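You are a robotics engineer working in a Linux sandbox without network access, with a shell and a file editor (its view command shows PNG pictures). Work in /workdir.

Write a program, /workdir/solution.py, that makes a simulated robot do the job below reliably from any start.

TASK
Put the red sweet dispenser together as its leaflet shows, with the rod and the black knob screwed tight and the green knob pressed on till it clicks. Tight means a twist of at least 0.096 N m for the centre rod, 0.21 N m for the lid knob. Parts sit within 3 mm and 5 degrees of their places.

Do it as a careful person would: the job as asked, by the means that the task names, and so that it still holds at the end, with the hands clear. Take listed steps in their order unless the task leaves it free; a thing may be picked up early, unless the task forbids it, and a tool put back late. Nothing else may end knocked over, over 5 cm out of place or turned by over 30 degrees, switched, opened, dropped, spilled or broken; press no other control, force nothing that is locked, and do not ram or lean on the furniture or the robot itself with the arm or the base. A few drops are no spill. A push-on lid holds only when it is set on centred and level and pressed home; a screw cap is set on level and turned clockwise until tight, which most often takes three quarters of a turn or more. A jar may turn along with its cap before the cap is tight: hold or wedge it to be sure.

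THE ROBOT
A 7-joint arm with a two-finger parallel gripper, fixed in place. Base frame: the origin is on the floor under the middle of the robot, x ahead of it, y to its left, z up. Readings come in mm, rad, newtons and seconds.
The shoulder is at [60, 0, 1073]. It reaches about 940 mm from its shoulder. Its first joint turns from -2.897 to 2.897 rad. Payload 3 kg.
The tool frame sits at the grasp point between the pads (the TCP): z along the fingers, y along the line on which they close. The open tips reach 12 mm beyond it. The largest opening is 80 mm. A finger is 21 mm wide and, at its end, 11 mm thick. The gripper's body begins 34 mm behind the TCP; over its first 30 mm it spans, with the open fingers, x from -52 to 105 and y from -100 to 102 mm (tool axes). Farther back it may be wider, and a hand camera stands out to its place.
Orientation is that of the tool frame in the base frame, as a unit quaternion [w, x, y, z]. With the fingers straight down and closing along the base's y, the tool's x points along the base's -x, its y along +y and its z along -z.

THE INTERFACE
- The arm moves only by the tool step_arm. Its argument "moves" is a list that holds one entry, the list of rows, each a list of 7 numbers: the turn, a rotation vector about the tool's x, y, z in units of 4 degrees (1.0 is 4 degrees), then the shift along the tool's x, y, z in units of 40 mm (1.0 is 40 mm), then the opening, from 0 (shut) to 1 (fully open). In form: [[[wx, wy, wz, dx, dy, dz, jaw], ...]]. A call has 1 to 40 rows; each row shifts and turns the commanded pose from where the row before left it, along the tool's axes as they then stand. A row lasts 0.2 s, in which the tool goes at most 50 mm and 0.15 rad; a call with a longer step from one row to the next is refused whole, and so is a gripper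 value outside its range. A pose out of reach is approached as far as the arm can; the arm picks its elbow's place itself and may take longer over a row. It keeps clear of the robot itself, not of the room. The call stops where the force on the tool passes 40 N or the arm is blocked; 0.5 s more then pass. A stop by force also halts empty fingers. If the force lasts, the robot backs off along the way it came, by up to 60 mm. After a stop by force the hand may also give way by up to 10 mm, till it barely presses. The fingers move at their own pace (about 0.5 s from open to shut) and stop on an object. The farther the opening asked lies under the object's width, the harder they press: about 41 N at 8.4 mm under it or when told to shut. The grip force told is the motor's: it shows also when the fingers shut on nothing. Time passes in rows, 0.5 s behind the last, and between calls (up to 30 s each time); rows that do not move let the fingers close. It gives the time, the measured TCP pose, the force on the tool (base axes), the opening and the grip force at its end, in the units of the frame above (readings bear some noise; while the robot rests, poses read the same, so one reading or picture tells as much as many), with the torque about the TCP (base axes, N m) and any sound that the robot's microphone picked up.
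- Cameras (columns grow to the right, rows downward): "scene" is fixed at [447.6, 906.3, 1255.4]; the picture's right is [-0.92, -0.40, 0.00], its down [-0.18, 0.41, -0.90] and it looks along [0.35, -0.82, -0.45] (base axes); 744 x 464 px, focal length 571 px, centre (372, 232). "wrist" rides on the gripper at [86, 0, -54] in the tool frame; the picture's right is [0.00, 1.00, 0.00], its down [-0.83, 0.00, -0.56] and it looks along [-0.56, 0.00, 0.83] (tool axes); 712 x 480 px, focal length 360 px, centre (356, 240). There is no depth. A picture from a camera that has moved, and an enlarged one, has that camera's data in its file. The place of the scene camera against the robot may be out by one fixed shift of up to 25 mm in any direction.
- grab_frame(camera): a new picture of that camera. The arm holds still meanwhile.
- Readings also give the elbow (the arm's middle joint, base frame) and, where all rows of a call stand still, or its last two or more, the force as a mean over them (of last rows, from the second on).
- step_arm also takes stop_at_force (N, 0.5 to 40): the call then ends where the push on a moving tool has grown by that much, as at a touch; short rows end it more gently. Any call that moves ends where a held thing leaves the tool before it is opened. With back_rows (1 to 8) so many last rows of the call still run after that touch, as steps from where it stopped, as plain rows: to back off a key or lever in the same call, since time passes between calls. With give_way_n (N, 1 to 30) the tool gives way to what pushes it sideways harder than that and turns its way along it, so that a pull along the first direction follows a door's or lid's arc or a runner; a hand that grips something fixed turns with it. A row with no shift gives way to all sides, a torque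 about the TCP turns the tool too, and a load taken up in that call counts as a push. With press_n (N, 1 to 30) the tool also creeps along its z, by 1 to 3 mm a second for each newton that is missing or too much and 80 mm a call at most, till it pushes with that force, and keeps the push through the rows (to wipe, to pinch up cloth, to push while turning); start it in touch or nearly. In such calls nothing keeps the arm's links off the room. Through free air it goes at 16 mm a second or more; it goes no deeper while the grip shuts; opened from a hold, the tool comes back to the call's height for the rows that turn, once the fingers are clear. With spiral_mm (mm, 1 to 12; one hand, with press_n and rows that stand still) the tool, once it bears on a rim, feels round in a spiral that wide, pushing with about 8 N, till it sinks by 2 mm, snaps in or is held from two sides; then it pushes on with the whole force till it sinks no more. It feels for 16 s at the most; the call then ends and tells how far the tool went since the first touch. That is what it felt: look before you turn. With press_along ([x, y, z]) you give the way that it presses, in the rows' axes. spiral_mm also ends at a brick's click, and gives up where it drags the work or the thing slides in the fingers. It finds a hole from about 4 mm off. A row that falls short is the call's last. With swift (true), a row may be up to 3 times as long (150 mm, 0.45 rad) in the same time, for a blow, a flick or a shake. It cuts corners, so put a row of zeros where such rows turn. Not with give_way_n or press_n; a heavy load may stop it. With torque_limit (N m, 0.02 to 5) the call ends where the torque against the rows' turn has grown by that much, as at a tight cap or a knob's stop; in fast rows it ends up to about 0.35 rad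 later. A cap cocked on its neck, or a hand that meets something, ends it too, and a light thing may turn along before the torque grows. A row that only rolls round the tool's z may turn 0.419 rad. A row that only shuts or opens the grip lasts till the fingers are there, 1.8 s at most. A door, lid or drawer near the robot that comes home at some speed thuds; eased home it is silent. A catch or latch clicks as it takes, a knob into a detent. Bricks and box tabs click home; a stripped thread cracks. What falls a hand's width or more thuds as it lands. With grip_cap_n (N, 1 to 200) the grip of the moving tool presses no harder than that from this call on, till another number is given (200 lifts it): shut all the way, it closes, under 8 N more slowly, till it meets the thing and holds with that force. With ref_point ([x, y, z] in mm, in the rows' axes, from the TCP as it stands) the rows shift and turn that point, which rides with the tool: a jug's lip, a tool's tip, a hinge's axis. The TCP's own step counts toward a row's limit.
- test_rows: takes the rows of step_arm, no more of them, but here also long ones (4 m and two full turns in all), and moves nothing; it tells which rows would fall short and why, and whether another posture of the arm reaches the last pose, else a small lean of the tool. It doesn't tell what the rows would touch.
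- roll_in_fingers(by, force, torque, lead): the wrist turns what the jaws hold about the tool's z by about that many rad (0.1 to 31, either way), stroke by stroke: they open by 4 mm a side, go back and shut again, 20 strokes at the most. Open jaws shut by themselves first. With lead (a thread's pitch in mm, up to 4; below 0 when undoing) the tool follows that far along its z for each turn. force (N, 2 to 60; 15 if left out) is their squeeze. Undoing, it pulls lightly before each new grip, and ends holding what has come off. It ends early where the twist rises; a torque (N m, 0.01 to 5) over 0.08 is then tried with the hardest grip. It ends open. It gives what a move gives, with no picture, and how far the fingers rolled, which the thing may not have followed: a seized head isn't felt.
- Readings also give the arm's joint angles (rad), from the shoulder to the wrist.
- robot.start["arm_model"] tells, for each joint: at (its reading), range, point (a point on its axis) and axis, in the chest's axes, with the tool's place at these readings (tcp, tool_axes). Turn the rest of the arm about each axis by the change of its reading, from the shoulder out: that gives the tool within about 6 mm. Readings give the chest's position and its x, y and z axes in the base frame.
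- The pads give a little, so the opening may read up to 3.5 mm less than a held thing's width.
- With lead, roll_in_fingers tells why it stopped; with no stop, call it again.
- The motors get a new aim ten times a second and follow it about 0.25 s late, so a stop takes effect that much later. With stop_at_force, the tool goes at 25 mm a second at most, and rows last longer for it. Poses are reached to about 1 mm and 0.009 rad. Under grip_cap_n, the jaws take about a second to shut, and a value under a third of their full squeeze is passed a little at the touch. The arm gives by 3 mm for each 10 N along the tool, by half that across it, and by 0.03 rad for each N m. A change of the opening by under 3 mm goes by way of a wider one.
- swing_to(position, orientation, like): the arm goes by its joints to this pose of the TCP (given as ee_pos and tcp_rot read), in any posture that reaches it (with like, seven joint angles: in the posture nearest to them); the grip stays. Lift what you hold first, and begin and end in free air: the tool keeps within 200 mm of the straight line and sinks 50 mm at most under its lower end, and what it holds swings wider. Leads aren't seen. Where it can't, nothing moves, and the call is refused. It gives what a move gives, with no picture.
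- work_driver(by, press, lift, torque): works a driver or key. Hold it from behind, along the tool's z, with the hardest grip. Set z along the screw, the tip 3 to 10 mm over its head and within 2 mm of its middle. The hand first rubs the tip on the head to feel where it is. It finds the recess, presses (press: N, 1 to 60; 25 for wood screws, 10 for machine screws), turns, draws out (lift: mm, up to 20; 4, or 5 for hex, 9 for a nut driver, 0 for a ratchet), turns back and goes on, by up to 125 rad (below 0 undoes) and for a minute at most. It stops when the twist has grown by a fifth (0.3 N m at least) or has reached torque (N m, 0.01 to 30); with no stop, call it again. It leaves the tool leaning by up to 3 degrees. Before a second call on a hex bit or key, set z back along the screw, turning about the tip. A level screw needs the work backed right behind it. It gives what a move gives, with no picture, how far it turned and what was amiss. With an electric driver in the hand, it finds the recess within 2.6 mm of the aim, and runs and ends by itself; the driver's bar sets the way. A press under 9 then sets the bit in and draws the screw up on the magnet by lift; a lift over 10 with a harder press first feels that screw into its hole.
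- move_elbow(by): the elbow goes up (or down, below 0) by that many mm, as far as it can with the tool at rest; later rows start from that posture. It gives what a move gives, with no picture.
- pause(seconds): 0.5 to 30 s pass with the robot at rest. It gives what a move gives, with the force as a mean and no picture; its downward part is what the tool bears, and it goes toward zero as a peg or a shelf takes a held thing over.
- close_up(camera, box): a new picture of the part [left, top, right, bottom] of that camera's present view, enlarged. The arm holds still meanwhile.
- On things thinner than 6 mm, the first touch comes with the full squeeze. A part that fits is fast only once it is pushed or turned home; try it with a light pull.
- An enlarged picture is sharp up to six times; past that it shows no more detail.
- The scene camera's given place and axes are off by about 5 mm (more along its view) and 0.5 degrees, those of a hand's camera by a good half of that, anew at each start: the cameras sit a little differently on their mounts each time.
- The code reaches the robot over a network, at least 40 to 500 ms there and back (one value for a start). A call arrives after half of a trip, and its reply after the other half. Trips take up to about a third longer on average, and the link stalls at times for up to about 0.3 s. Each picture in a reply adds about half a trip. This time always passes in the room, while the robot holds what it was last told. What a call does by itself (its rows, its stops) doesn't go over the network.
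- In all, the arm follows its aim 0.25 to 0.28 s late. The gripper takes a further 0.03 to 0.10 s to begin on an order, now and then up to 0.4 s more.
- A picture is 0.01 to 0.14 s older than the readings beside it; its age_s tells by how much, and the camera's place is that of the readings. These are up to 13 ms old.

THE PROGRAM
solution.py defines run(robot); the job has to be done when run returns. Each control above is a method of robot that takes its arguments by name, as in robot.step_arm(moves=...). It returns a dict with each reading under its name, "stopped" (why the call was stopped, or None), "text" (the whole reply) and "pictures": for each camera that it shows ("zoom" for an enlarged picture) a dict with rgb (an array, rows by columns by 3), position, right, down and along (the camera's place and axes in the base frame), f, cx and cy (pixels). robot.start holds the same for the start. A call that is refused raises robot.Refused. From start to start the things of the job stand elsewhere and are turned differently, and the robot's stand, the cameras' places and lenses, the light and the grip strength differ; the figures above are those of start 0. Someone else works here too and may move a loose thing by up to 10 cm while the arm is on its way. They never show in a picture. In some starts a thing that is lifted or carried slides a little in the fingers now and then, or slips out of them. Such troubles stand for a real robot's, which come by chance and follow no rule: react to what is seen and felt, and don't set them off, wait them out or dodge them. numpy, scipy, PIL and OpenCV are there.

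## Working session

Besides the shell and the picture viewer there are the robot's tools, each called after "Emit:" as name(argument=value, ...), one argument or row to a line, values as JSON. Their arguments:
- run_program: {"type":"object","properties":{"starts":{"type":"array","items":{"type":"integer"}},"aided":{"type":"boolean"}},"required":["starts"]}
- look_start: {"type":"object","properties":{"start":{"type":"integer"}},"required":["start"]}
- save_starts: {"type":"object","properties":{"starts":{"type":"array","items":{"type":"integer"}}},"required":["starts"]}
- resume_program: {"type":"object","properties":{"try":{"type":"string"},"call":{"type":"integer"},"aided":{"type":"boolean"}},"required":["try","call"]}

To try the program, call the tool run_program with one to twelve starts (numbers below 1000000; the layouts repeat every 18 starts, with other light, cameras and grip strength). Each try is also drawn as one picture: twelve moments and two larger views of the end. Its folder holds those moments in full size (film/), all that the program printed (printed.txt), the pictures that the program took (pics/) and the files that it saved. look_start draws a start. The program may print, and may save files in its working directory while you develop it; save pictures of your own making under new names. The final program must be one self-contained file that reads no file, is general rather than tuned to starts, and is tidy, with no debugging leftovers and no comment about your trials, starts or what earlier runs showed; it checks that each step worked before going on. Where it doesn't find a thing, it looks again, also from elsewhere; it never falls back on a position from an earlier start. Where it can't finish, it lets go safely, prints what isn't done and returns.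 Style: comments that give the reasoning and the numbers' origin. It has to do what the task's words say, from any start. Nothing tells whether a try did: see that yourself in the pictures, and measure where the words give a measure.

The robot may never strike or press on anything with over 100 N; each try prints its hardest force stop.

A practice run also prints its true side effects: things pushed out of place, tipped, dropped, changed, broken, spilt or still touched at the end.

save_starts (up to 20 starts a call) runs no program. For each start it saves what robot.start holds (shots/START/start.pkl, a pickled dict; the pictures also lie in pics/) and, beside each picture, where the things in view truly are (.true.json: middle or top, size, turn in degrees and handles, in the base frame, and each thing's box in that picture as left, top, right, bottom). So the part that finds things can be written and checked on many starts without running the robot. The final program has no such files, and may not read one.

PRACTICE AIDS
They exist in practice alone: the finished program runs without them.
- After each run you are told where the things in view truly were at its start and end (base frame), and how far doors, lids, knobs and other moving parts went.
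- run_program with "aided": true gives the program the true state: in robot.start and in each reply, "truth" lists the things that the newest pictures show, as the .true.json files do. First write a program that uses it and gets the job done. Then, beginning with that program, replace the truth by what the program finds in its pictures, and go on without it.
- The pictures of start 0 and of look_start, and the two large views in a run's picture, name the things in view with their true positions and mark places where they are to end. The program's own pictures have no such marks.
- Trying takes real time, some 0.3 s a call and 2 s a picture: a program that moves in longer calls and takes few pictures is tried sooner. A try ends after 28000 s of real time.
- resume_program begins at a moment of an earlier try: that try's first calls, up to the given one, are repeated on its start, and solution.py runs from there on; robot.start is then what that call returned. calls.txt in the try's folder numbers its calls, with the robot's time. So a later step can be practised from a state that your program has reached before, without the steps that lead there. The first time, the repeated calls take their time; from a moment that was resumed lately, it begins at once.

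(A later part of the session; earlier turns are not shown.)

View /workdir/runs/053_start148/film.png

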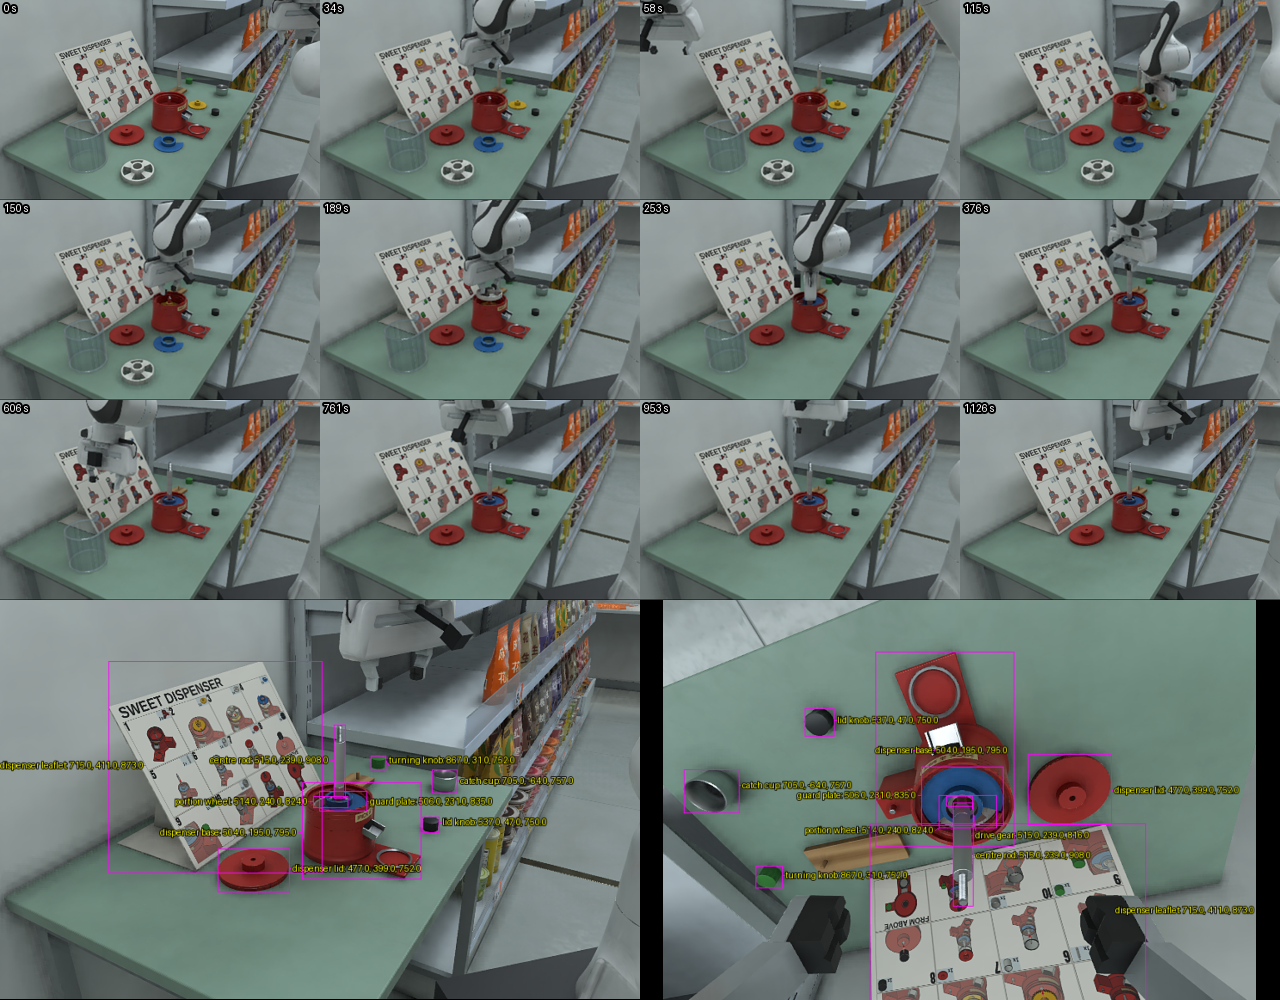

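```bash
cd /workdir; sed -n '/seated rod/,$p' runs/053_start148/log.txt | cut -c1-230 | head -90
```

```text
seated rod 0.79 [ 0.34  0.18  0.28  0.   -0.07  0.  ] true[-0.5  0.4 -0.2] 601.4
  joints differ [ 0.65  0.09  0.01  2.21  0.16  0.78 -1.18] [0.555, 0.093, 0.112, 2.208, 0.141, 0.791, -1.171]
  likeliest drum [(0.75, [105.0, 304.0, 0.0], 0), (0.74, [105.0, 304.0, 0.0], 0), (0.68, [104.0, 306.0, 0.0], 0)]
inspect drum 0.75 0.8 [105.39 304.2    0.  ] 0 true[-0.8  0.6 -0.1]
grip drum best_seating 0.52 [ 64.13 615.29 848.13  -4.13  -0.     0.  ]
last look 0.81 [0.22 0.23 0.  ] true[-1.   0.3 -0.1]
gripped 3.2 43.9 [ 0.2  -0.38  0.01] [ 0.75 -0.03  0.06 -0.2  -0.11  0.16]
  in hand [0.65 0.67 0.81] [ 0.8  0.5  0.   0.2 -0.  -0. ] true[-0.1  1.3  0.1] SLID
    [173 swing_to] None ['heard: thud']
    [174 swing_to] the held thing left the tool; the commanded pose is now the measured one ['heard: thud, thud']
  joints differ [1.12 0.18 0.   1.71 0.   1.25 0.07] [1.101, 0.267, 0.021, 1.894, -0.01, 0.981, 0.084]
SETBACK drum the held thing left the tool; the commanded pose is now the measured one 0.0 [ 91.38 355.49 263.44] 634.3
  likeliest drum [(0.37, [95.0, 151.0, 0.0], 0), (0.37, [79.0, 147.0, 0.0], 0), (0.28, [-54.0, 225.0, 54.0], 90)]
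inspect drum 0.03 0.33 [ 90.25 149.78 113.89] 179 true[-592.2  682.4 -745. ] tilt 90
  likeliest drum [(0.28, [32.0, 137.0, 54.0], 90), (0.26, [51.0, 130.0, 0.0], 0), (0.23, [40.0, 176.0, 54.0], 90)]
inspect drum 0.27 0.33 [ 87.21 152.85   0.  ] 0 true[-587.4  682.1 -741.1] tilt 90
perch 0.51 [-21.15  19.88 210.07] 165 true[-619.5  852.8 -843.1] tilt 90
  likeliest drum [(0.19, [-17.0, 75.0, 54.0], 90), (0.12, [0.0, 90.0, 54.0], 90), (0.04, [-16.0, 146.0, 0.0], 0)]
  joints differ [ 0.7   0.03 -0.    2.   -0.38  1.37 -0.9 ] [0.504, 0.028, 0.195, 1.998, -0.384, 1.374, -0.887]
  joints differ [ 0.56 -0.08  0.    2.11 -0.11  1.3  -0.49] [0.431, -0.08, 0.131, 2.107, -0.099, 1.304, -0.501]
inspect drum 0.49 0.51 [ -2.82  -4.36 102.91] 15 true[-621.4  857.2 -842.2] tilt 90
grip drum best_parking 0.09 [ 34.13 468.02 936.71  21.66  -8.84 -11.96]
last look 0.42 [-7.73 -0.31  0.  ] true[-615.6  851.9 -842.2] tilt 90
gripped 0.1 33.9 [-0.17  0.09  0.  ] [-0.37  0.13 -0.8  -0.07 -0.14 -0.16]
SETBACK drum the fingers didn't shut on it 0.1 [-30.9   73.56 197.41] 740.8
  likeliest drum [(0.45, [64.0, 111.0, 0.0], 0), (0.45, [63.0, 110.0, 0.0], 0), (0.23, [116.0, 31.0, 0.0], 0)]
inspect drum 0.55 0.48 [ -0.53   6.06 102.07] 15 true[-615.4  848.3 -841.3] tilt 90
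grip drum best_parking 0.08 [ 35.83 485.51 939.1   -0.03 -12.65  -8.3 ]
last look 0.46 [-1.64 -3.45  0.  ] true[-611.7  849.6 -841.3] tilt 90
gripped 0.0 33.4 [ 0.   -0.06  0.14] [-0.54  0.   -0.24 -0.19  0.02  0.14]
SETBACK drum the fingers didn't shut on it 0.0 [-14.04  77.85 199.34] 779.4
  likeliest drum [(0.47, [65.0, 112.0, 0.0], 0), (0.46, [63.0, 111.0, 0.0], 0), (0.19, [122.0, 33.0, 0.0], 0)]
inspect drum 0.54 0.55 [ -3.47   4.16 103.71] 0 true[-628.9  851.3 -844.8] tilt 90
grip drum best_seating 0.86 [ 33.85 504.34 951.85   2.28  -0.16   0.01]
last look 0.55 [1.08 1.73 0.  ] true[-628.4  849.3 -844.8] tilt 90
gripped 0.0 33.8 [-0.22  0.28  0.36] [ 0.66  0.95 -1.06  0.04  0.06  0.02]
SETBACK drum the fingers didn't shut on it 0.0 [  5.02  58.73 212.77] 821.0
  likeliest drum [(0.46, [68.0, 109.0, 0.0], 0), (0.43, [65.0, 110.0, 0.0], 0), (0.2, [121.0, 31.0, 0.0], 0)]
inspect drum 0.53 0.52 [ 0.35 -3.79 98.49] 0 true[-637.1  853.8 -839.6] tilt 90
grip drum best_seating 1.07 [ 32.83 529.9  946.32 -18.96  -0.19  -0.33]
last look 0.44 [-8.03  0.16  0.  ] true[-631.6  848.  -839.6] tilt 90
SETBACK drum it isn't where it was 79.9 [ 30.04  43.14 255.74] 861.3
  likeliest drum [(0.51, [-111.0, 43.0, 54.0], 90), (0.47, [22.0, 74.0, 54.0], 90), (0.35, [50.0, 125.0, 0.0], 0)]
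inspect drum 0.52 0.5 [ 2.5  -3.54 95.76] 15 true[-624.2  852.3 -835. ] tilt 90
grip drum best_parking 0.36 [ 34.63 507.04 936.12 -17.95 -14.64  -4.47]
last look 0.42 [-0.33  6.14  0.  ] true[-619.3  848.3 -834.9] tilt 90
gripped 0.1 34.2 [-0.01 -0.01  0.04] [-0.51  0.7   0.88 -0.21  0.03  0.01]
SETBACK drum the fingers didn't shut on it 0.1 [  8.85  68.71 195.22] 904.6
  likeliest drum [(0.46, [65.0, 111.0, 0.0], 0), (0.46, [66.0, 111.0, 0.0], 0), (0.45, [65.0, 110.0, 0.0], 0)]
inspect drum 0.56 0.44 [-0.65 -1.99 94.95] 15 true[-621.1  853.6 -834.2] tilt 90
  likeliest drum [(0.4, [-76.0, -90.0, 0.0], 0), (0.39, [-79.0, -89.0, 0.0], 0), (0.28, [88.0, 125.0, 0.0], 0)]
inspect drum 0.42 0.54 [ -6.38   3.21 107.08] 0 true[-627.7  853.9 -848.2] tilt 90
grip drum best_seating 0.8 [ 32.88 478.92 955.28  29.95   0.07   0.07]
  joints differ [ 0.57 -0.12 -0.    2.39  0.    0.87 -0.52] [0.473, -0.122, 0.103, 2.391, 0.014, 0.873, -0.529]
last look 0.5 [2.52 4.53 0.  ] true[-632.7  852.7 -848.2] tilt 90
gripped 0.2 30.5 [-0.01  0.01 -0.17] [ 0.95  0.61  0.63  0.11  0.09 -0.25]
SETBACK drum the fingers didn't shut on it 0.2 [-18.76  50.65 214.52] 974.7
  joints differ [ 0.59  0.03 -0.    2.06 -0.11  1.24 -0.47] [0.466, 0.035, 0.122, 2.061, -0.115, 1.244, -0.459]
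  likeliest drum [(0.46, [68.0, 108.0, 0.0], 0), (0.44, [65.0, 110.0, 0.0], 0), (0.23, [116.0, 25.0, 0.0], 0)]
inspect drum 0.54 0.49 [ -3.56   4.86 107.14] 0 true[-628.6  850.7 -848.3] tilt 90
grip drum best_seating 0.83 [ 31.89 548.   955.12 -49.06   0.15  -0.17]
last look 0.53 [-0.61  7.3   0.  ] true[-633.6  845.3 -848.3] tilt 90
gripped 0.0 29.9 [-0.35  0.04 -0.11] [-0.37 -0.27  0.62  0.18 -0.09  0.08]
SETBACK drum the fingers didn't shut on it 0.0 [ 50.53  28.92 214.36] 1019.2
  likeliest drum [(0.43, [70.0, 112.0, 0.0], 0), (0.43, [71.0, 112.0, 0.0], 0), (0.43, [69.0, 115.0, 0.0], 0)]
inspect drum 0.56 0.56 [ -0.75   4.61 106.68] 0 true[-630.6  848.9 -847.8] tilt 90
grip drum best_seating 0.86 [ 31.4  467.84 954.83  55.76   0.09   0.02]
last look 0.55 [-5.37 -2.86  0.  ] true[-629.1  854.8 -847.8] tilt 90
gripped 0.0 29.8 [-0.22 -0.01 -0.03] [-0.01  0.03  0.22  0.02 -0.09  0.08]
SETBACK drum the fingers didn't shut on it 0.0 [-40.93  40.64 214.48] 1069.5
  likeliest drum [(0.56, [-75.0, -40.0, 54.0], 90), (0.4, [-75.0, -92.0, 0.0], 0), (0.4, [-73.0, -93.0, 0.0], 0)]
inspect drum 0.55 0.5 [ -5.91  -3.26 107.08] 0 true[-632.5  858.2 -848.2] tilt 90
grip drum best_seating 0.87 [ 28.91 558.81 955.24 -71.75   0.02   0.03]
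  joints differ [0.5  0.1  0.   2.12 0.   0.92 1.25] [0.386, 0.106, 0.12, 2.11, -0.01, 0.93, 1.264]
last look 0.49 [4.42 3.39 0.  ] true[-633.1  852.7 -848.2] tilt 90
gripped 0.0 34.3 [ 0.14 -0.04 -0.09] [-0.61  0.17 -0.01 -0.12 -0.08 -0.27]
SETBACK drum the fingers didn't shut on it 0.0 [ 50.9    1.44 215.12] 1117.0
```

```bash
cd /workdir; cat src/d_plan.py
```

```text
# ---------------------------------------------------------------- planning

SHOULDER = np.array([60.0, 0.0, 1073.0])
# From the arm model of robot.start: shoulder to elbow, elbow to wrist, the
# wrist's offset from the tool's axis, and the TCP's distance from that offset.
UPPER_ARM, FOREARM, WRIST_OFFSET, HAND_LENGTH = 326.6, 392.8, 88.0, 207.0
ROLL_LIMITS = (-3.648, 2.077)       # the last joint; 0 has the camera on the robot's side
ROLL_MIDDLE = sum(ROLL_LIMITS) / 2


def dot(a, b):
    return (a * b).sum(-1, keepdims=True)


def posture(poses):
    """For tool poses: elbow, wrist, skew, last joint's angle, and strain.

    The elbow is taken to stay up. The wrist's place depends on the forearm's
    direction, and that on the wrist's place; a few rounds settle both. Skew is
    the sideways lean of a nearly straight wrist, for which the forearm has to
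    spin. Strain is 1 at the end of the arm's range and 0 a safe margin before it.
    """
    x, z = poses[:, :3, 0], poses[:, :3, 2]
    wrist = flange = poses[:, :3, 3] - HAND_LENGTH * z
    for _ in range(4):
        span = length(wrist - SHOULDER)[:, None]
        out = unit((wrist - SHOULDER) * (1, 1, 0))
        rise = np.arcsin((wrist - SHOULDER)[:, 2:] / span)
        lift, drop = (np.arccos(np.clip((a * a + span * span - b * b) / (2 * a * span), -1, 1))
                      for a, b in ((UPPER_ARM, FOREARM), (FOREARM, UPPER_ARM)))
        elbow = SHOULDER + UPPER_ARM * (out * np.cos(rise + lift) + UP * np.sin(rise + lift))
        pitch = rise - drop - 12.1 * DEG        # the forearm is cranked at the elbow
        side = np.cross(UP, out)
        hinge = np.cross(out * np.cos(pitch) + UP * np.sin(pitch), z)
        bend = dot(hinge, side)
        # With a straight wrist the hinge is undefined, and the elbow gives way instead.
        offset = unit(np.cross(z, hinge * np.tanh(bend / 0.1) + 0.05 * side))
        wrist = flange - WRIST_OFFSET * offset
    roll = np.arctan2(dot(np.cross(x, offset), z), -dot(x, offset))[:, 0]
    roll = ROLL_MIDDLE + wrap(roll - ROLL_MIDDLE)
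    span, bend, sideways = span[:, 0], bend[:, 0], abs(dot(z, side))[:, 0]
    strain = 1 - np.min([(UPPER_ARM + FOREARM - span) / 11, (span - 200) / 40, (bend + 0.55) / 0.15,
                         np.maximum(bend / 0.25, (0.22 - sideways) / 0.1),
                         (roll - ROLL_LIMITS[0]) / 0.25, (ROLL_LIMITS[1] - roll) / 0.25], 0)
    return elbow, wrist, sideways * (bend < 0.2), roll, strain


def joints(pose):
    """Rough joint angles of the elbow-up posture; 14.6 and 26.7 degrees are the links' cranks."""
    elbow, wrist, _, roll, _ = (values[0] for values in posture(pose[None]))
    out, upper = unit((wrist - SHOULDER) * (1, 1, 0)), unit(elbow - SHOULDER)
    lift = np.arctan2(upper @ out, upper[2]) - 14.6 * DEG
    bend = np.arccos(upper @ unit(wrist - elbow)) + 26.7 * DEG
    lean = np.arctan2(pose[:3, 2] @ out, -pose[2, 2])
    return np.array([bearing(wrist), lift, 0, bend, 0, np.pi - lift - bend - lean, roll])


def skin(low, high, step, gap):
    """Points on the faces of a box, each with the gap that it has to keep."""
    axes = [np.linspace(a, b, int(np.ceil((b - a) / step)) + 1) for a, b in zip(low, high)]
    points = np.stack(np.meshgrid(*axes), -1).reshape(-1, 3)
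    points = points[((points == low) | (points == high)).any(1)]
    return np.c_[points, np.full(len(points), gap)]


# The hand in the tool frame, from the data sheet, pictures and touch: its body, the camera
# and the plug on its side as boxes; then as balls the body's round bulge, the camera's
# bracket and the last links.
HAND = np.vstack(
    [skin((-32, -102, -97), (32, 102, -37), 17, 3), skin((79, -14, -82), (109, 14, -49), 16, 3),
     skin((-32, -104, -150), (32, 104, -100), 35, 8),
     [(0, -53, -84, 55), (0, -27, -84, 54), (0, 0, -86, 54), (0, 27, -81, 54), (0, 53, -76, 55)],
     [(x, 0, -100 + 0.4 * (x - 30), 22) for x in (45, 60, 75)],
     [(42, -42, -125, 42), (0, 0, -125, 55), (0, 0, -150, 60), (0, 0, -180, 65), (0, 0, -215, 68),
      (0, 0, -250, 68)]])
# The forearm as balls: share of the way from wrist to elbow, offset to the left, radius.
# Near the wrist it runs as a plate on the left side.
FOREARM_BALLS = np.array([(t, 0, 75) for t in np.linspace(0, 1, 8)]
                         + [(t, 80, 55) for t in (0, 0.12, 0.24, 0.36)])
# One finger from its pad's face outward: the tip, and the stem, which is twice as thick.
FINGER = np.vstack([skin((-10.5, 0, -3), (10.5, 12, 11), 11, 0),
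                    skin((-10.5, 4, -25), (10.5, 24, -3), 11, 0)])


def hand_points(opening):
    """The hand with its fingers at this opening."""
    finger = FINGER + (0, opening / 2, 0, 0)
    return np.vstack([HAND, finger, finger * (1, -1, 1, 1)])


def clearance(poses, points, obstacles, most_strain=0.0):
    """For each tool pose, how near (mm) the points on the tool and the forearm come to anything.

    Out of reach counts as infinitely deep inside.
    """
    poses = np.array(poses)
    elbow, wrist, _, _, strain = posture(poses)
    nearest, reached = np.full(len(poses), -np.inf), strain < most_strain
    poses, elbow, wrist = poses[reached], elbow[reached, None], wrist[reached, None]
    placed = points[:, :3] @ poses[:, :3, :3].transpose(0, 2, 1) + poses[:, None, :3, 3]
    left = unit(np.cross(poses[:, None, :3, 3] - wrist, poses[:, None, :3, 2]))
    forearm = wrist + FOREARM_BALLS[:, :1] * (elbow - wrist) + FOREARM_BALLS[:, 1:2] * left
    placed = np.hstack([placed, forearm])
    gaps = np.r_[points[:, 3], FOREARM_BALLS[:, 2]]
    nearest[reached] = np.min([(shape.distance(carry(inverse(pose), placed)) - gaps).min(1)
                               for shape, pose in obstacles], 0)
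    return nearest


def bearing(point):
    return np.arctan2(point[1] - SHOULDER[1], point[0] - SHOULDER[0])


def polar(pose):
    """Bearing, radius and height about the shoulder, and yaw (unwrapped), pitch and roll."""
    point = pose[:3, 3]
    yaw, pitch, roll = Rotation.from_matrix((pose @ DOWN)[:3, :3]).as_euler("ZYX")
    yaw = wrap(yaw - bearing(point) + ROLL_MIDDLE) - ROLL_MIDDLE
    return np.array([bearing(point), length((point - SHOULDER)[:2]), point[2], yaw, pitch, roll])


def unpolar(values):
    angle, radius, height, yaw, pitch, roll = values
    return (shift(*SHOULDER[:2]) @ turn(z=angle) @ shift(radius, 0, height) @ turn(z=yaw)
            @ turn(y=pitch) @ turn(x=roll) @ DOWN)


def hops(corners):
    """The way through these polar corners as short hops, each a list of poses 20 mm apart.

    A hop by the joints bulges by about 6 mm over 130 mm of reach or height, and
    hardly at all in bearing and yaw.
    """
    found = []
    for p, q in zip(corners, corners[1:]):
        count = int(np.ceil(length((q - p) * (150, 1, 1, 50, 250, 250)) / 130))
        travel = length((q - p) * (max(p[1], q[1]), 1, 1, 170, 250, 250))
        steps = int(np.ceil(travel / 20 / max(count, 1)))
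        found += [[unpolar(p + (q - p) * (k + (i + 1) / steps) / count) for i in range(steps)]
                  for k in range(count)]
    return found


ROOM = 20.0     # the air that the hand keeps round itself where it can


def strain_allowed(pose):
    """On the way a part of the margin may be used up, and as much as the arm uses already."""
    return max(posture(pose[None])[4][0], 0) + 0.3


def ways_between(a, b):
    """Lists of polar corners from a to b: straight, then ever higher, then with a step aside.

    Going round the shoulder keeps a way in reach and the last joint inside its range.
    """
    ways = []
    for rise, radius in itertools.product((0, 30, 60, 100, 150, 220), (1e3, 680, 560, 500, 440)):
        ups = [np.r_[p[:2], max(a[2], b[2]) + rise, p[3:]] for p in (a, b)]
        ins = [np.r_[p[0], min(p[1], radius), p[2:]] for p in ups]
        if radius < max(a[1], b[1]):
            ways += [[ups[0], *ins, ups[1]], ins]
        elif radius == 1e3:
            ways.append(ups)
    # Where a lean would fold the wrist too far on the way, the hand goes upright in between.
    ways += [[p * (1, 1, 1, 1, 0, 0) for p in way] for way in ways]
    for step in itertools.product((-0.1, 0.1, -0.25, 0.25), (0, -100), (0, 60)):
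        ways.append([p + np.r_[step, 0, 0, 0] for p in (a, b)])
    return [[a, *way, b] for way in [[]] + ways]


def open_route(start, goal, points, obstacles, dislike):
    """Hops from start to goal, each with its least clearance, or None.

    dislike rates places of the TCP in mm of room that are worth giving up to avoid them.
    """
    strain, ends = strain_allowed(start), np.array([start, goal])
    at_ends = clearance(ends, points, obstacles, strain)[:, None]
    if not np.isfinite(at_ends).all():
        return None
    best, best_shortfall = None, np.inf
    for way in map(hops, ways_between(polar(start), polar(goal))):
        if not way:
            return []
        poses = np.vstack(way)
        # Near the two ends there can't be more room than they have themselves.
        away = length(poses[:, :3, 3] - ends[:, None, :3, 3])
        wanted = (at_ends - 2 + 0.2 * away).min(0).clip(max=ROOM)
        needed = (at_ends.clip(0, 3) - 4 + 0.04 * away
                  + (at_ends + 0.3 * away).clip(max=0)).min(0).clip(max=3)
        found = clearance(poses, points, obstacles, strain)
        shortfall = (max((wanted - found).max(), 0)
                     + max(dislike(poses[:, :3, 3]).max() - dislike(ends[:, :3, 3]).max() - 1.5, 0))
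        if shortfall < best_shortfall and (found > needed).all():
            least = np.minimum(found, np.r_[at_ends[0], found[:-1]])
            least = np.minimum.reduceat(least, np.cumsum([0] + [len(hop) for hop in way[:-1]]))
            best, best_shortfall = list(zip(way, least)), shortfall
            if shortfall <= 0:
                break
    return best


def way_out(pose, points, obstacles):
    """Small shifts from a cramped pose to one with room: each frees the hand most, or lifts it."""
    steps = np.array([s for s in itertools.product((-6, 0, 6), (-6, 0, 6), (0, 6)) if any(s)])
    strain = strain_allowed(pose)
    poses, room = [pose], clearance([pose], points, obstacles, strain)[0]
    while room < ROOM and len(poses) < 40:
        onward = [shift(*step) @ poses[-1] for step in steps]
        found = clearance(onward, points, obstacles, strain)
        k = np.argmax(found + 0.1 * steps[:, 2])
        if found[k] < min(room, 2) - 0.2:
            break
        poses.append(onward[k])
        room = found[k]
    return poses


def route(start, goal, points, obstacles, dislike):
    """As open_route; where that finds none, the hand first works free of what hems in its ends."""
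    way = open_route(start, goal, points, obstacles, dislike)
    if way is None:
        out, back = (way_out(end, points, obstacles) for end in (start, goal))
        way = open_route(out[-1], back[-1], points, obstacles, dislike)
        if way is not None:
            return [(out, 0)] + way + [(back[::-1], 0)]
    return way
```

```bash
cd /workdir; grep -h "slipped\|left the tool" runs/*/printed.txt | sed 's/:.*//' | sort | uniq -c; ls runs | wc -l; echo; grep -l "drum: .*\(slipped\|left the tool\)" runs/*/printed.txt; echo; for f in $(grep -l "SETBACK drum.*\(slipped\|left the tool\)" runs/*/log.txt); do echo "== $f"; grep -A4 "SETBACK drum.*\(slipped\|left the tool\)" $f | cut -c1-200; done
```

```text
      1 Setback with the black knob
      6 Setback with the cup
      1 Setback with the drum
      1 Setback with the green knob
      1 Setback with the guard
      2 Setback with the lid
      4 Setback with the rod
      4 Setback with the wheel
      1 rod FAILED rod
194

runs/053_start148/printed.txt

== runs/032_start104/log.txt
SETBACK drum it slipped out of the fingers 0.0 [ 77.14 317.15 147.73] 726.4
  likeliest drum [(0.8, [144.0, 292.0, 0.0], 0), (0.52, [139.0, 292.0, 0.0], 0), (0.5, [122.0, 243.0, 54.0], 90)]
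inspect drum 0.2 0.8 [143.91 292.53   0.  ] 0 true[ 0.9  0.7 -0.4]
grip drum best_seating 0.63 [ 25.98 792.8  848.37  64.02  -0.     0.  ]
last look 0.77 [0.08 0.43 0.  ] true[ 0.9  0.2 -0.4]
== runs/032_start94/log.txt
SETBACK drum it slipped out of the fingers 0.0 [ 39.4   35.93 248.38] 1145.8
  likeliest drum [(0.41, [70.0, 107.0, 0.0], 0), (0.39, [67.0, 113.0, 0.0], 0), (0.11, [-25.0, 146.0, 0.0], 0)]
inspect drum 0.95 0.92 [-0.76  0.02 96.13] 0 true[-0.8  0.8 -0.2]
grip drum best_seating 1.11 [ 33.5  509.21 944.17   1.53  -0.07  -0.01]
last look 0.87 [-0.14 -0.04  0.  ] true[-0.7  0.9 -0.2]
== runs/053_start148/log.txt
SETBACK drum the held thing left the tool; the commanded pose is now the measured one 0.0 [ 91.38 355.49 263.44] 634.3
  likeliest drum [(0.37, [95.0, 151.0, 0.0], 0), (0.37, [79.0, 147.0, 0.0], 0), (0.28, [-54.0, 225.0, 54.0], 90)]
inspect drum 0.03 0.33 [ 90.25 149.78 113.89] 179 true[-592.2  682.4 -745. ] tilt 90
  likeliest drum [(0.28, [32.0, 137.0, 54.0], 90), (0.26, [51.0, 130.0, 0.0], 0), (0.23, [40.0, 176.0, 54.0], 90)]
inspect drum 0.27 0.33 [ 87.21 152.85   0.  ] 0 true[-587.4  682.1 -741.1] tilt 90
```

```bash
cd /workdir; sed -n '1,245p' src/e_scene.py
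```

```text
# ---------------------------------------------------------------- knowing where things are

TABLE_HEIGHT = 740.0    # a usual table; only the first guess, the pictures give the true height
BOARD_TOP = 12.0
FREE = np.array([4, 4, 4, 6, 6, 4])     # spreads for fit


class Part:
    """A part of the dispenser.

    width: the thickness of what the fingers grip; floor: the height on the part
    that their tips stay above; wall: the radius of the wall, if that is gripped.
    seat: its foot's place on the dispenser; entry: the height at which its foot
    first meets the dispenser. thread: the height at which its thread catches;
    torque: what it is screwed to. sure: the lowest match that counts as seeing it.
    """

    def __init__(self, name, shape, width, floor, seat, entry, wall=0.0, thread=0.0, torque=0.0,
                 sure=0.6):
        self.name, self.shape, self.width, self.floor, self.wall = name, shape, width, floor, wall
        self.seat, self.entry, self.sure = shift(*seat), entry, sure
        self.thread, self.torque = thread, torque


ROD_TOP = 231.5
# In the leaflet's order. Seats and entries are the heights at which the parts bear on each other.
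# The gear and the drum are held high, so that the palm clears the rim and the rod.
# The torques are a quarter or more over the 0.096 and 0.21 N m that are asked.
PARTS = [
    Part("gear", GEAR, 24, 7, (0, 0, 66), STUD_TOP),
    Part("wheel", WHEEL, 36, 15, (0, 0, 71), STUD_TOP),
    Part("guard", GUARD, 48, 3, (0, 0, 87.5), STUD_TOP),
    Part("rod", ROD, 18, 84, (0, 0, 104), STUD_TOP, thread=111, torque=0.14, sure=0.45),
    Part("drum", DRUM, 3, 95, (0, 0, 95.5), 104, wall=52.4, sure=0.45),
    Part("lid", LID, 39, 10, (0, 0, 200), ROD_TOP),
    Part("black knob", BLACK_KNOB, 30, 2, (0, 0, 224), ROD_TOP, thread=227.5, torque=0.27),
    Part("green knob", GREEN_KNOB, 34, 4, (*PIN, 60), 71.5),
    Part("cup", CUP, 54, 15, (*TRAY_RING, 8), 12.4),
]


def spins(step, span=360):
    return [turn(z=a * DEG) for a in np.arange(-span / 2, span / 2 + (span < 360), step)]


def settled(shape, attitude):
    """The thing, turned like this, on a level surface with its middle above the origin."""
    low = carry(attitude, shape.hull - shape.middle)[:, 2].min()
    return shift(z=-low) @ attitude @ shift(*-shape.middle)


def flipped(shape, pose):
    """The pose with the thing's ends swapped."""
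    return pose @ shift(*2 * shape.middle) @ turn(y=np.pi)


def stands_on_head(shape):
    """The rod can't, and the flat parts land as they are carried: with their hubs up."""
    return shape.tall and shape is not ROD


@cache
def rests(shape):
    """How a thing can rest: upright, on its side unless it is flat, and on its head.

    The drum looks the same either way up.
    """
    side = min((settled(shape, turn(y=a * DEG)) for a in range(80, 101)),
               key=lambda pose: carry(pose, shape.middle)[2])
    head = flipped(shape, np.eye(4))
    return ([np.eye(4)] + [side] * shape.tall
            + [head] * (stands_on_head(shape) and shape is not DRUM))


def nearest_rest(shape, pose, surface):
    """The pose into which the thing would settle on a surface at this height."""
    rest = min(rests(shape), key=lambda r: abs(tilt(r) - tilt(pose)))
    spin = np.arctan2(pose[1, 2], pose[0, 2]) if tilt(rest) else heading(pose)
    return shift(*carry(pose, shape.middle)[:2], surface) @ turn(z=spin) @ rest


def turns_of(shape, rest):
    """Turns about the vertical that look different: by 6 mm at the thing's ends, or 20 degrees."""
    if shape is GUARD:
        return spins(20)
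    if shape is BOARD:
        return spins(6, 180)
    return spins(min(6 / shape.middle[2] / DEG, 20)) if abs(rest[2, 2]) < 0.3 else [np.eye(4)]


def spread(shape, sizes):
    """Only the guard and the board show how they are turned about their axis."""
    return sizes * np.r_[np.ones(5), shape in (GUARD, BOARD)]


def sliding(pose):
    """Spreads for fit that let a thing at this pose only slide and spin on a level surface."""
    plumb = np.arange(3) == abs(pose[2, :3]).argmax()
    return np.r_[3 * ~plumb, 4 * plumb]


def overview(angle):
    """A drawn-in tool pose at this bearing, 85 mm above the finished dispenser."""
    return unpolar([angle, 400, TABLE_HEIGHT + 330, 0, 0, 0])


class Scene:
    """What is known of the table and the things on it, and the ways of looking at them."""

    def __init__(self, arm):
        self.arm = arm
        self.places = {}        # shape: pose, for all that isn't in the hand or in the dispenser
        self.fitted = []        # the parts that are in their places
        self.load = None        # (shape, pose in the tool frame) of what the hand holds
        self.mirages = []       # (shape, pose) where a close look showed nothing

    @property
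    def site(self):
        return self.places[BASE]

    def things(self, *but):
        known = list(self.places.items()) + [(p.shape, self.site @ p.seat) for p in self.fitted]
        return [thing for thing in known if thing[0] not in but]

    def hiders(self, *but):
        held = [(self.load[0], self.arm.pose @ self.load[1])] if self.load else []
        return self.things(TABLE, *but) + [h for h in held if h[0] not in but]

    def bulk(self):
        """Points on the hand and on what it holds."""
        points = hand_points(max(self.arm.width, 80 * self.arm.jaw))
        if self.load:
            hull = carry(self.load[1], self.load[0].hull)
            points = np.vstack([points, np.c_[hull, np.zeros(len(hull))]])
        return points

    def gap(self, points, *but):
        """How far each point is from the nearest thing."""
        return np.min([shape.distance(carry(inverse(pose), points))
                       for shape, pose in self.things(*but)], 0)

    def room(self):
        """How near the arm and what it holds are to anything now."""
        return clearance([self.arm.aim], self.bulk(), self.things(), np.inf)[0]

    def inset(self, points):
        """How far inside the table's edges these points are."""
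        local = carry(inverse(self.places[TABLE]), points)[..., :2]
        return (TABLE.boxes[0, 1, :2] - abs(local)).min(-1)

    def exposure(self, points):
        """A part is best carried low and over the table, where a fall does it no harm."""
        return bool(self.load) * ((35 - self.inset(points)).clip(0) / 3 + points[:, 2] / 25)

    def unwind(self):
        """Rows can turn the wrist over, which suits no planned way. Higher up it can swing back."""
        arm = self.arm
        for _ in range(6):
            if abs(arm.reply["joint angles"][4]) > 2:
                arm.follow([shift(z=50) @ arm.aim], rest=1, stop_at_force=6)
                arm.swing_to(arm.aim, self.room() - 3)
                LOG("  unwind", arm.reply["joint angles"], arm.pose[:3, 3])

    def go(self, goal):
        """Moves through free air."""
        self.unwind()
        way = route(self.arm.aim, goal, self.bulk(), self.things(), self.exposure)
        if way is None:
            raise Setback("there is no free way")
        for poses, room in way:
            # Rows run straight, but let the elbow wander till a joint meets its end.
            # So where there is room the arm goes by its joints, into a known posture.
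            # Where it is tight the hand feels its way; 8 N would shift the dispenser.
            if not (room > 15 and self.arm.swing_to(poses[-1], room - 3)
                    or self.arm.follow(poses, 45, 0.14, rest=1, stop_at_force=6)):
                raise Setback(self.arm.reply["stopped"] or "the arm fell short")

    # ---- where to look from

    def vantages(self, targets, distances):
        """Tool poses with 25 mm of air that have one of the targets just above the fingers."""
        poses = np.array([shift(*target) @ hand(bearing(target) + yaw * DEG, lean * DEG)
                          @ shift(*-carry(MOUNT, (0, -0.1 * distance, distance)))
                          for target in targets for distance in distances
                          for yaw in (-70, -35, 0, 35, 70) for lean in (-25, -12, 0, 15)])
        points = self.bulk() if self.load else hand_points(80)
        return poses[clearance(poses, points, self.things()) > 25]

    def look_from(self, vantage, *ball):
        """A picture from there, past open fingers unless they hold something."""
        self.go(vantage)
        if not self.load and self.arm.jaw < 1:
            self.arm.grip(80)
        return self.arm.look(*ball)

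    def sees(self, tool, points, *but):
        x, y, depth = carry(inverse(tool @ MOUNT), points).T
        framed = (abs(x) < 0.9 * depth) & (y > -0.6 * depth) & (y < 0.25 * depth)
        return framed & unhidden(points, carry(tool, MOUNT[:3, 3]), self.things(TABLE, *but))

    def effort(self, poses):
        """The way to these poses in mm, with a turn of 1 rad taken as 100 mm."""
        here = polar(self.arm.aim)
        return np.array([length((polar(p) - here) * (600, 1, 1, 100, 100, 100)) for p in poses])

    def table_spots(self, step):
        """Points on the free part of the table, as far as the arm reaches."""
        spots = self.places[TABLE][:3, 3] + grid(510, step)
        spots = spots[(self.inset(spots) > 0) & (length(spots - SHOULDER) < 980)]
        for shape in (BASE, LEAFLET):
            if shape in self.places:
                local = carry(inverse(self.places[shape]), spots + 5 * UP)
                spots = spots[shape.distance(local) > 8]
        return spots

    def survey(self):
        """Pictures that between them show nearly every spot of the table twice."""
        spots = self.table_spots(40) + 10 * UP
        targets = self.table_spots(170)
        poses = self.vantages(targets + np.random.uniform(-40, 40, targets.shape) * (1, 1, 0),
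                              (300, 420))
        seen = np.array([self.sees(p, spots) & (length(spots - carry(p, MOUNT[:3, 3])) < 520)
                         for p in poses])
        wanted, views = np.where(seen.any(0), 3.0, 0), []
        while len(views) < 6 and (seen @ wanted).max() > 0.06 * len(spots):
            k = np.argmax(seen @ wanted * (1 - self.effort(poses) / 2500))
            views.append(self.look_from(poses[k]))
            wanted[seen[k]] = np.where(wanted[seen[k]] > 1, 1, 0)
            seen[length(poses[:, :3, 3] - poses[k, :3, 3]) < 100] = False
        return views

    def look_at(self, shape, pose, others=(), margin=None, distance=230):
        """A picture from where the thing shows best, and from another side than the other views.

        With a margin (mm) it is enlarged to the thing and that much round it.
        """
        middle = carry(pose, shape.middle)
        points = carry(pose, shape.hull[thinned(len(shape.hull), 40)])
        poses = self.vantages([middle], (distance + shape.radius / 2, 1.4 * distance))
        if not len(poses):
            raise Setback("there is no place to look from")
        rays = np.array([carry(p, MOUNT[:3, 3]) for p in poses]) - middle
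        merit = (np.array([self.sees(p, points, shape).mean() for p in poses])
                 - self.effort(poses) / 2500 - length(rays) / 800)
        for view in others:
```

```bash
cd /workdir; sed -n '318,544p' src/e_scene.py
```

```text
        self.places[TABLE][2, 3] = self.site[2, 3]
        return views

    def firm_parts(self):
        """The base and its parts with under 0.5 mm of play as one shape, and what may hide that."""
        layers = [(BASE, 0)] + [(p.shape, p.seat[2, 3]) for p in self.fitted
                                if p.shape in (ROD, DRUM, LID, BLACK_KNOB)]
        return stacked(layers), self.hiders(*(shape for shape, _ in layers))

    def track_dispenser(self, views):
        """Follows the dispenser, which stands loose, through small pushes.

        Tells whether it is still about there. A glance past a held part can
        tell that, but its many like rims make any wider search there unsafe.
        """
        shape, hiders = self.firm_parts()
        seen = fit(shape, self.site, views, np.array([2, 2, 0, 0, 0, 1]), hiders)
        before, after = (
            match(shape, pose, views, slack=0.4, hiders=hiders, most=1200, least=0.03)[0]
            for pose in (self.site, seen))
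        LOG("  site %.2f %.2f" % (before, after), show(inverse(self.site) @ seen)[[0, 1, 5]])
        if after > max(before + 0.04, 0.65):
            self.places[BASE] = seen
        return max(before, after) > 0.62

    def recover_dispenser(self):
        """Measures the dispenser anew from two sides, wherever within 110 mm it is now."""
        views, site = [], self.site
        for _ in range(2):
            views.append(self.look_at(self.firm_parts()[0], site, views, distance=280))
            shape, hiders = self.firm_parts()
            for reach, step, turns in [(111, 3, spins(4, 96)), (5, 0.7, spins(1, 6))]:
                site = best_match(shape, [site @ s for s in turns], views, grid(reach, step),
                                  0.7 * step, hiders, 500)[1]
            site = fit(shape, site, views, np.array([2, 2, 0, 0, 0, 1]), hiders)
            old, new = (match(shape, pose, views, slack=0.5, hiders=hiders, most=1200, least=0.1)[0]
                        for pose in (self.site, site))
            LOG("  site anew %.2f %.2f" % (old, new), show(inverse(self.site) @ site)[[0, 1, 5]])
            if new > max(old + 0.02, 0.62):
                self.places[BASE] = site
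            site = self.site
        SNAP(self, "anew", None, views, site)

    # ---- loose things

    def is_possible(self, shape, pose):
        """Whether the thing would rest on the table or on something there, and not inside it."""
        if tilt(pose) > 110 * DEG and not stands_on_head(shape):
            return False
        gap = self.gap(carry(pose, shape.hull), shape).min()
        return -5 < gap < BOARD_TOP + 3 and self.inset(carry(pose, shape.middle)) > 0

    def candidates(self, shape, views, ways, near=None):
        """(match, pose) of likely places where the thing rests in one of these ways, best first.

        With `near`, only as far from there as someone may have moved it (100 mm) and a little more.
        """
        spots = self.table_spots(8)
        if near is not None:
            spots = spots[length((spots - carry(near, shape.middle))[:, :2]) < 125]
        rough = []
        for rest in ways:
            attitudes = [t @ rest for t in turns_of(shape, rest)]
            found = search(shape, attitudes, views, spots)
            if shape not in (BOARD, DRUM) and BOARD in self.places:
                on_board = spots[BOARD.distance(carry(inverse(self.places[BOARD]), spots)) < 1]
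                found = search(shape, attitudes, views, on_board + BOARD_TOP * UP)[:3] + found
            rough += [(pose, len(attitudes)) for pose in found if self.is_possible(shape, pose)][:7]
        found, hiders = [], self.hiders(shape)
        for pose, count in rough:
            middle = shift(*carry(pose, shape.middle))
            turns = spins(90 / count, 360 / count) if count > 1 else [np.eye(4)]
            pose = best_match(shape, [middle @ t @ inverse(middle) @ pose for t in turns], views,
                              grid(7.5, 1.5), 1.2, hiders)[1]
            pose = fit(shape, pose, views, spread(shape, sliding(pose)), hiders, (2.5, 2, 1.5))
            # What shows in only one of many pictures is doubtful, and so is what has misled before.
            score = match(shape, pose, views, slack=1.2, hiders=hiders, least=len(views) / 4)[0]
            score -= 0.15 * sum(other is shape and apart(place, pose) < 25
                                for other, place in self.mirages)
            if self.is_possible(shape, pose):
                found.append((score, pose))
        return sorted(found, key=lambda f: -f[0])

    def likeliest(self, shape, views, near=None, toppled=False):
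        """(match, pose) of the best candidate; a toppled one has to fit better than one upright."""
        found = self.candidates(shape, views, rests(shape)[:1], near)
        if toppled and not (found and found[0][0] > 0.85):
            found += [(score - 0.04, pose)
                      for score, pose in self.candidates(shape, views, rests(shape)[1:], near)]
        LOG("  likeliest", NAMES[shape], [(round(s, 2), show(inverse(self.site) @ p)[:3].round().tolist(), round(tilt(p) / DEG)) for s, p in sorted(found, key=lambda f: -f[0])[:3]])
        return max(found, key=lambda f: f[0], default=(0.0, None))

    def note_all(self, views, lost=None):
        """Notes every loose thing anew. Those with a colour come first: they can't be mistaken."""
        loose = [BOARD] + [p.shape for p in PARTS if p not in self.fitted]
        self.places = {shape: pose for shape, pose in self.places.items() if shape not in loose}
        for shape in sorted(loose, key=lambda s: (s is lost, s.colour is None, s is BLACK_KNOB)):
            score, pose = self.likeliest(shape, views, toppled=shape is lost)
            if score > 0.35:
                self.places[shape] = pose

    def rest_pose(self, shape, pose, views):
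        """The match and pose of a free fit; what rests level on table or board is held to that."""
        hiders = self.hiders(shape)
        pose = fit(shape, pose, views, spread(shape, FREE), hiders, (3, 2, 1.5, 1, 0.8, 0.6))
        LOG("  free", show(inverse(self.site) @ pose))
        for surface in self.site[2, 3] + np.array([0, BOARD_TOP]):
            rest = nearest_rest(shape, pose, surface)
            if (abs(tilt(rest) - tilt(pose)) < 6 * DEG
                    and length(carry(rest, shape.middle) - carry(pose, shape.middle)) < 3):
                pose = fit(shape, rest, views, spread(shape, sliding(rest)), hiders)
        score = match(shape, pose, views, slack=0.7, hiders=hiders)[0]
        return score * self.is_possible(shape, pose), pose

    def any_attitude(self, shape, pose, views, places=None):
        """The best (match, pose) with the thing's axis pointing any way.

        It is sought near pose, or at the shifts that `places` gives for each attitude.
        """
        middle, found = shift(*carry(pose, shape.middle)), []
        own = turn(z=heading(pose)) @ shift(*-shape.middle)
        near = np.vstack([grid(12, 3) + z * UP for z in range(-6, 16, 3)])
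        for slant in np.arange(0, 181, 15) * DEG:
            poses = [middle @ spin @ turn(y=slant) @ inverse(spin) @ own
                     for spin in spins(360 / max(1, int(24 * np.sin(slant))))]
            if places:
                tried = [best_match(shape, [p], views, places(p), 3, most=60, least=1)
                         for p in poses]
                poses = [max(tried, key=lambda f: f[0])[1]]
            rough = best_match(shape, poses, views, near, 2, self.hiders(shape), 60)[1]
            found.append(self.rest_pose(shape, rough, views))
        return max(found, key=lambda f: f[0])

    def search_dispenser(self, shape):
        """Notes where on the dispenser the thing fits best, should it have fallen onto that."""
        views = []
        for _ in range(3):
            views.append(self.look_at(self.firm_parts()[0], self.site, views, distance=260))
        body = stacked([(BASE, 0)] + [(p.shape, p.seat[2, 3]) for p in self.fitted
                                      if not p.seat[:2, 3].any()])
        # A map of its heights, out to the tray's end (144 mm) and the longest part beyond that.
        reach, step = 240, 2
        ground = grid(reach, step)
        relief = np.max([z * (body.distance(ground + z * UP) < 0.5)
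                         for z in range(0, 250, step)], 0).reshape(2 * reach // step + 1, -1)
        spots = grid(150, 4)
        spots = spots[body.distance(spots + UP) < 0]
        rim = shape.hull[length(shape.hull[:, :2]) > 0.8 * shape.hull[:, 0].max()]
        rim = rim[thinned(len(rim), 60)]

        def perches(pose):
            """Shifts that rest the thing's rim on the dispenser, one for each spot."""
            x, y, z = np.moveaxis(carry(inverse(self.site) @ pose, rim) + spots[:, None], -1, 0)
            below = relief[tuple(np.rint((v + reach) / step).astype(int) for v in (y, x))]
            return (spots + (below - z).max(1)[:, None] * UP) @ self.site[:3, :3].T

        score, pose = self.any_attitude(shape, self.site, views, perches)
        SNAP(self, "perch", next(p for p in PARTS if p.shape is shape), views, pose)
        LOG("perch", round(score, 2), show(inverse(self.site) @ pose)[:3], round(tilt(pose) / DEG), TRUE(next(p for p in PARTS if p.shape is shape), pose))
        if score > 0.35:
            self.places[shape] = pose

    def right_way_round(self, shape, pose, views):
        """The drum's two ends are alike, and a knob's differ only by the hole in its foot."""
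        ends = [pose, flipped(shape, pose)]
        if shape is DRUM:
            return min(ends, key=tilt)
        if shape not in (BLACK_KNOB, GREEN_KNOB):
            return pose

        def facing(view, end):
            foot = end[None, :3, 3]
            shown = view.shows(foot) & unhidden(foot, view.eye, self.hiders(shape))
            return shown[0] * unit(end[:3, 3] - view.eye) @ end[:3, 2]

        def best_sight():
            return max((facing(view, end), k, i)
                       for k, view in enumerate(views) for i, end in enumerate(ends))

        while best_sight()[0] < 0.3 and len(views) < 5:
            views = views + [self.look_at(shape, pose, views, margin=25)]
        _, k, i = best_sight()
        brightness = views[k].image.mean(2)
        centre, ring = (brightness.take(views[k].pixels(carry(ends[i], arc(radius, 0.6)[0])))
                        for radius in (1.5, 9))
        LOG("  hole", best_sight(), np.median(centre) / np.percentile(ring, 25))
        # A hole has two thirds of the brightness round it at most, a plain top all of it.
        return ends[i] if np.median(centre) < 0.83 * np.percentile(ring, 25) else ends[1 - i]

    def inspect(self, part):
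        """Measures the part from two sides; tells whether it was found near its last place."""
        shape, pose = part.shape, self.places[part.shape]
        views = [self.look_at(shape, pose)]
        stayed = match(shape, pose, views, grid(4, 1), 1.2, self.hiders(shape)).max()
        score, elsewhere = self.likeliest(shape, views, pose, toppled=stayed < part.sure + 0.15)
        if score > stayed + 0.1:
            pose = self.places[shape] = elsewhere
        views.append(self.look_at(shape, pose, views, margin=25))
        pose = best_match(shape, [pose], views, grid(8, 1), 1.0, self.hiders(shape))[1]
        score, pose = self.rest_pose(shape, pose, views)
        if score < part.sure + 0.2 or tilt(pose) > 0:
            views.append(self.look_at(shape, pose, views, margin=25))
            score, pose = self.rest_pose(shape, pose, views)
            other = self.any_attitude(shape, pose, views)
            score, pose = other if other[0] > score + 0.03 else (score, pose)
        if score > part.sure:
            pose = self.right_way_round(shape, pose, views)
        SNAP(self, "inspect", part, views, pose)
        LOG("inspect", part.name, round(stayed, 2), round(score, 2), show(inverse(self.site) @ pose)[:3], round(tilt(pose) / DEG), TRUE(part, pose))
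        if score > part.sure:
            self.places[shape] = pose
        else:
            self.mirages.append((shape, self.places[shape]))
        return score > part.sure

    def locate(self, part):
        """The part's pose, from close by. If it is gone, dispenser and table are searched."""
        for attempt in range(6):
            if attempt in (1, 4):
                self.search_dispenser(part.shape)
            elif attempt:
                self.note_all(self.survey(), lost=part.shape)
            for _ in range(2):
                with suppress(Setback):     # the place may be one that the camera can't get at
                    if part.shape in self.places and self.inspect(part):
                        return self.places[part.shape]
        raise Setback("it isn't to be seen")
```

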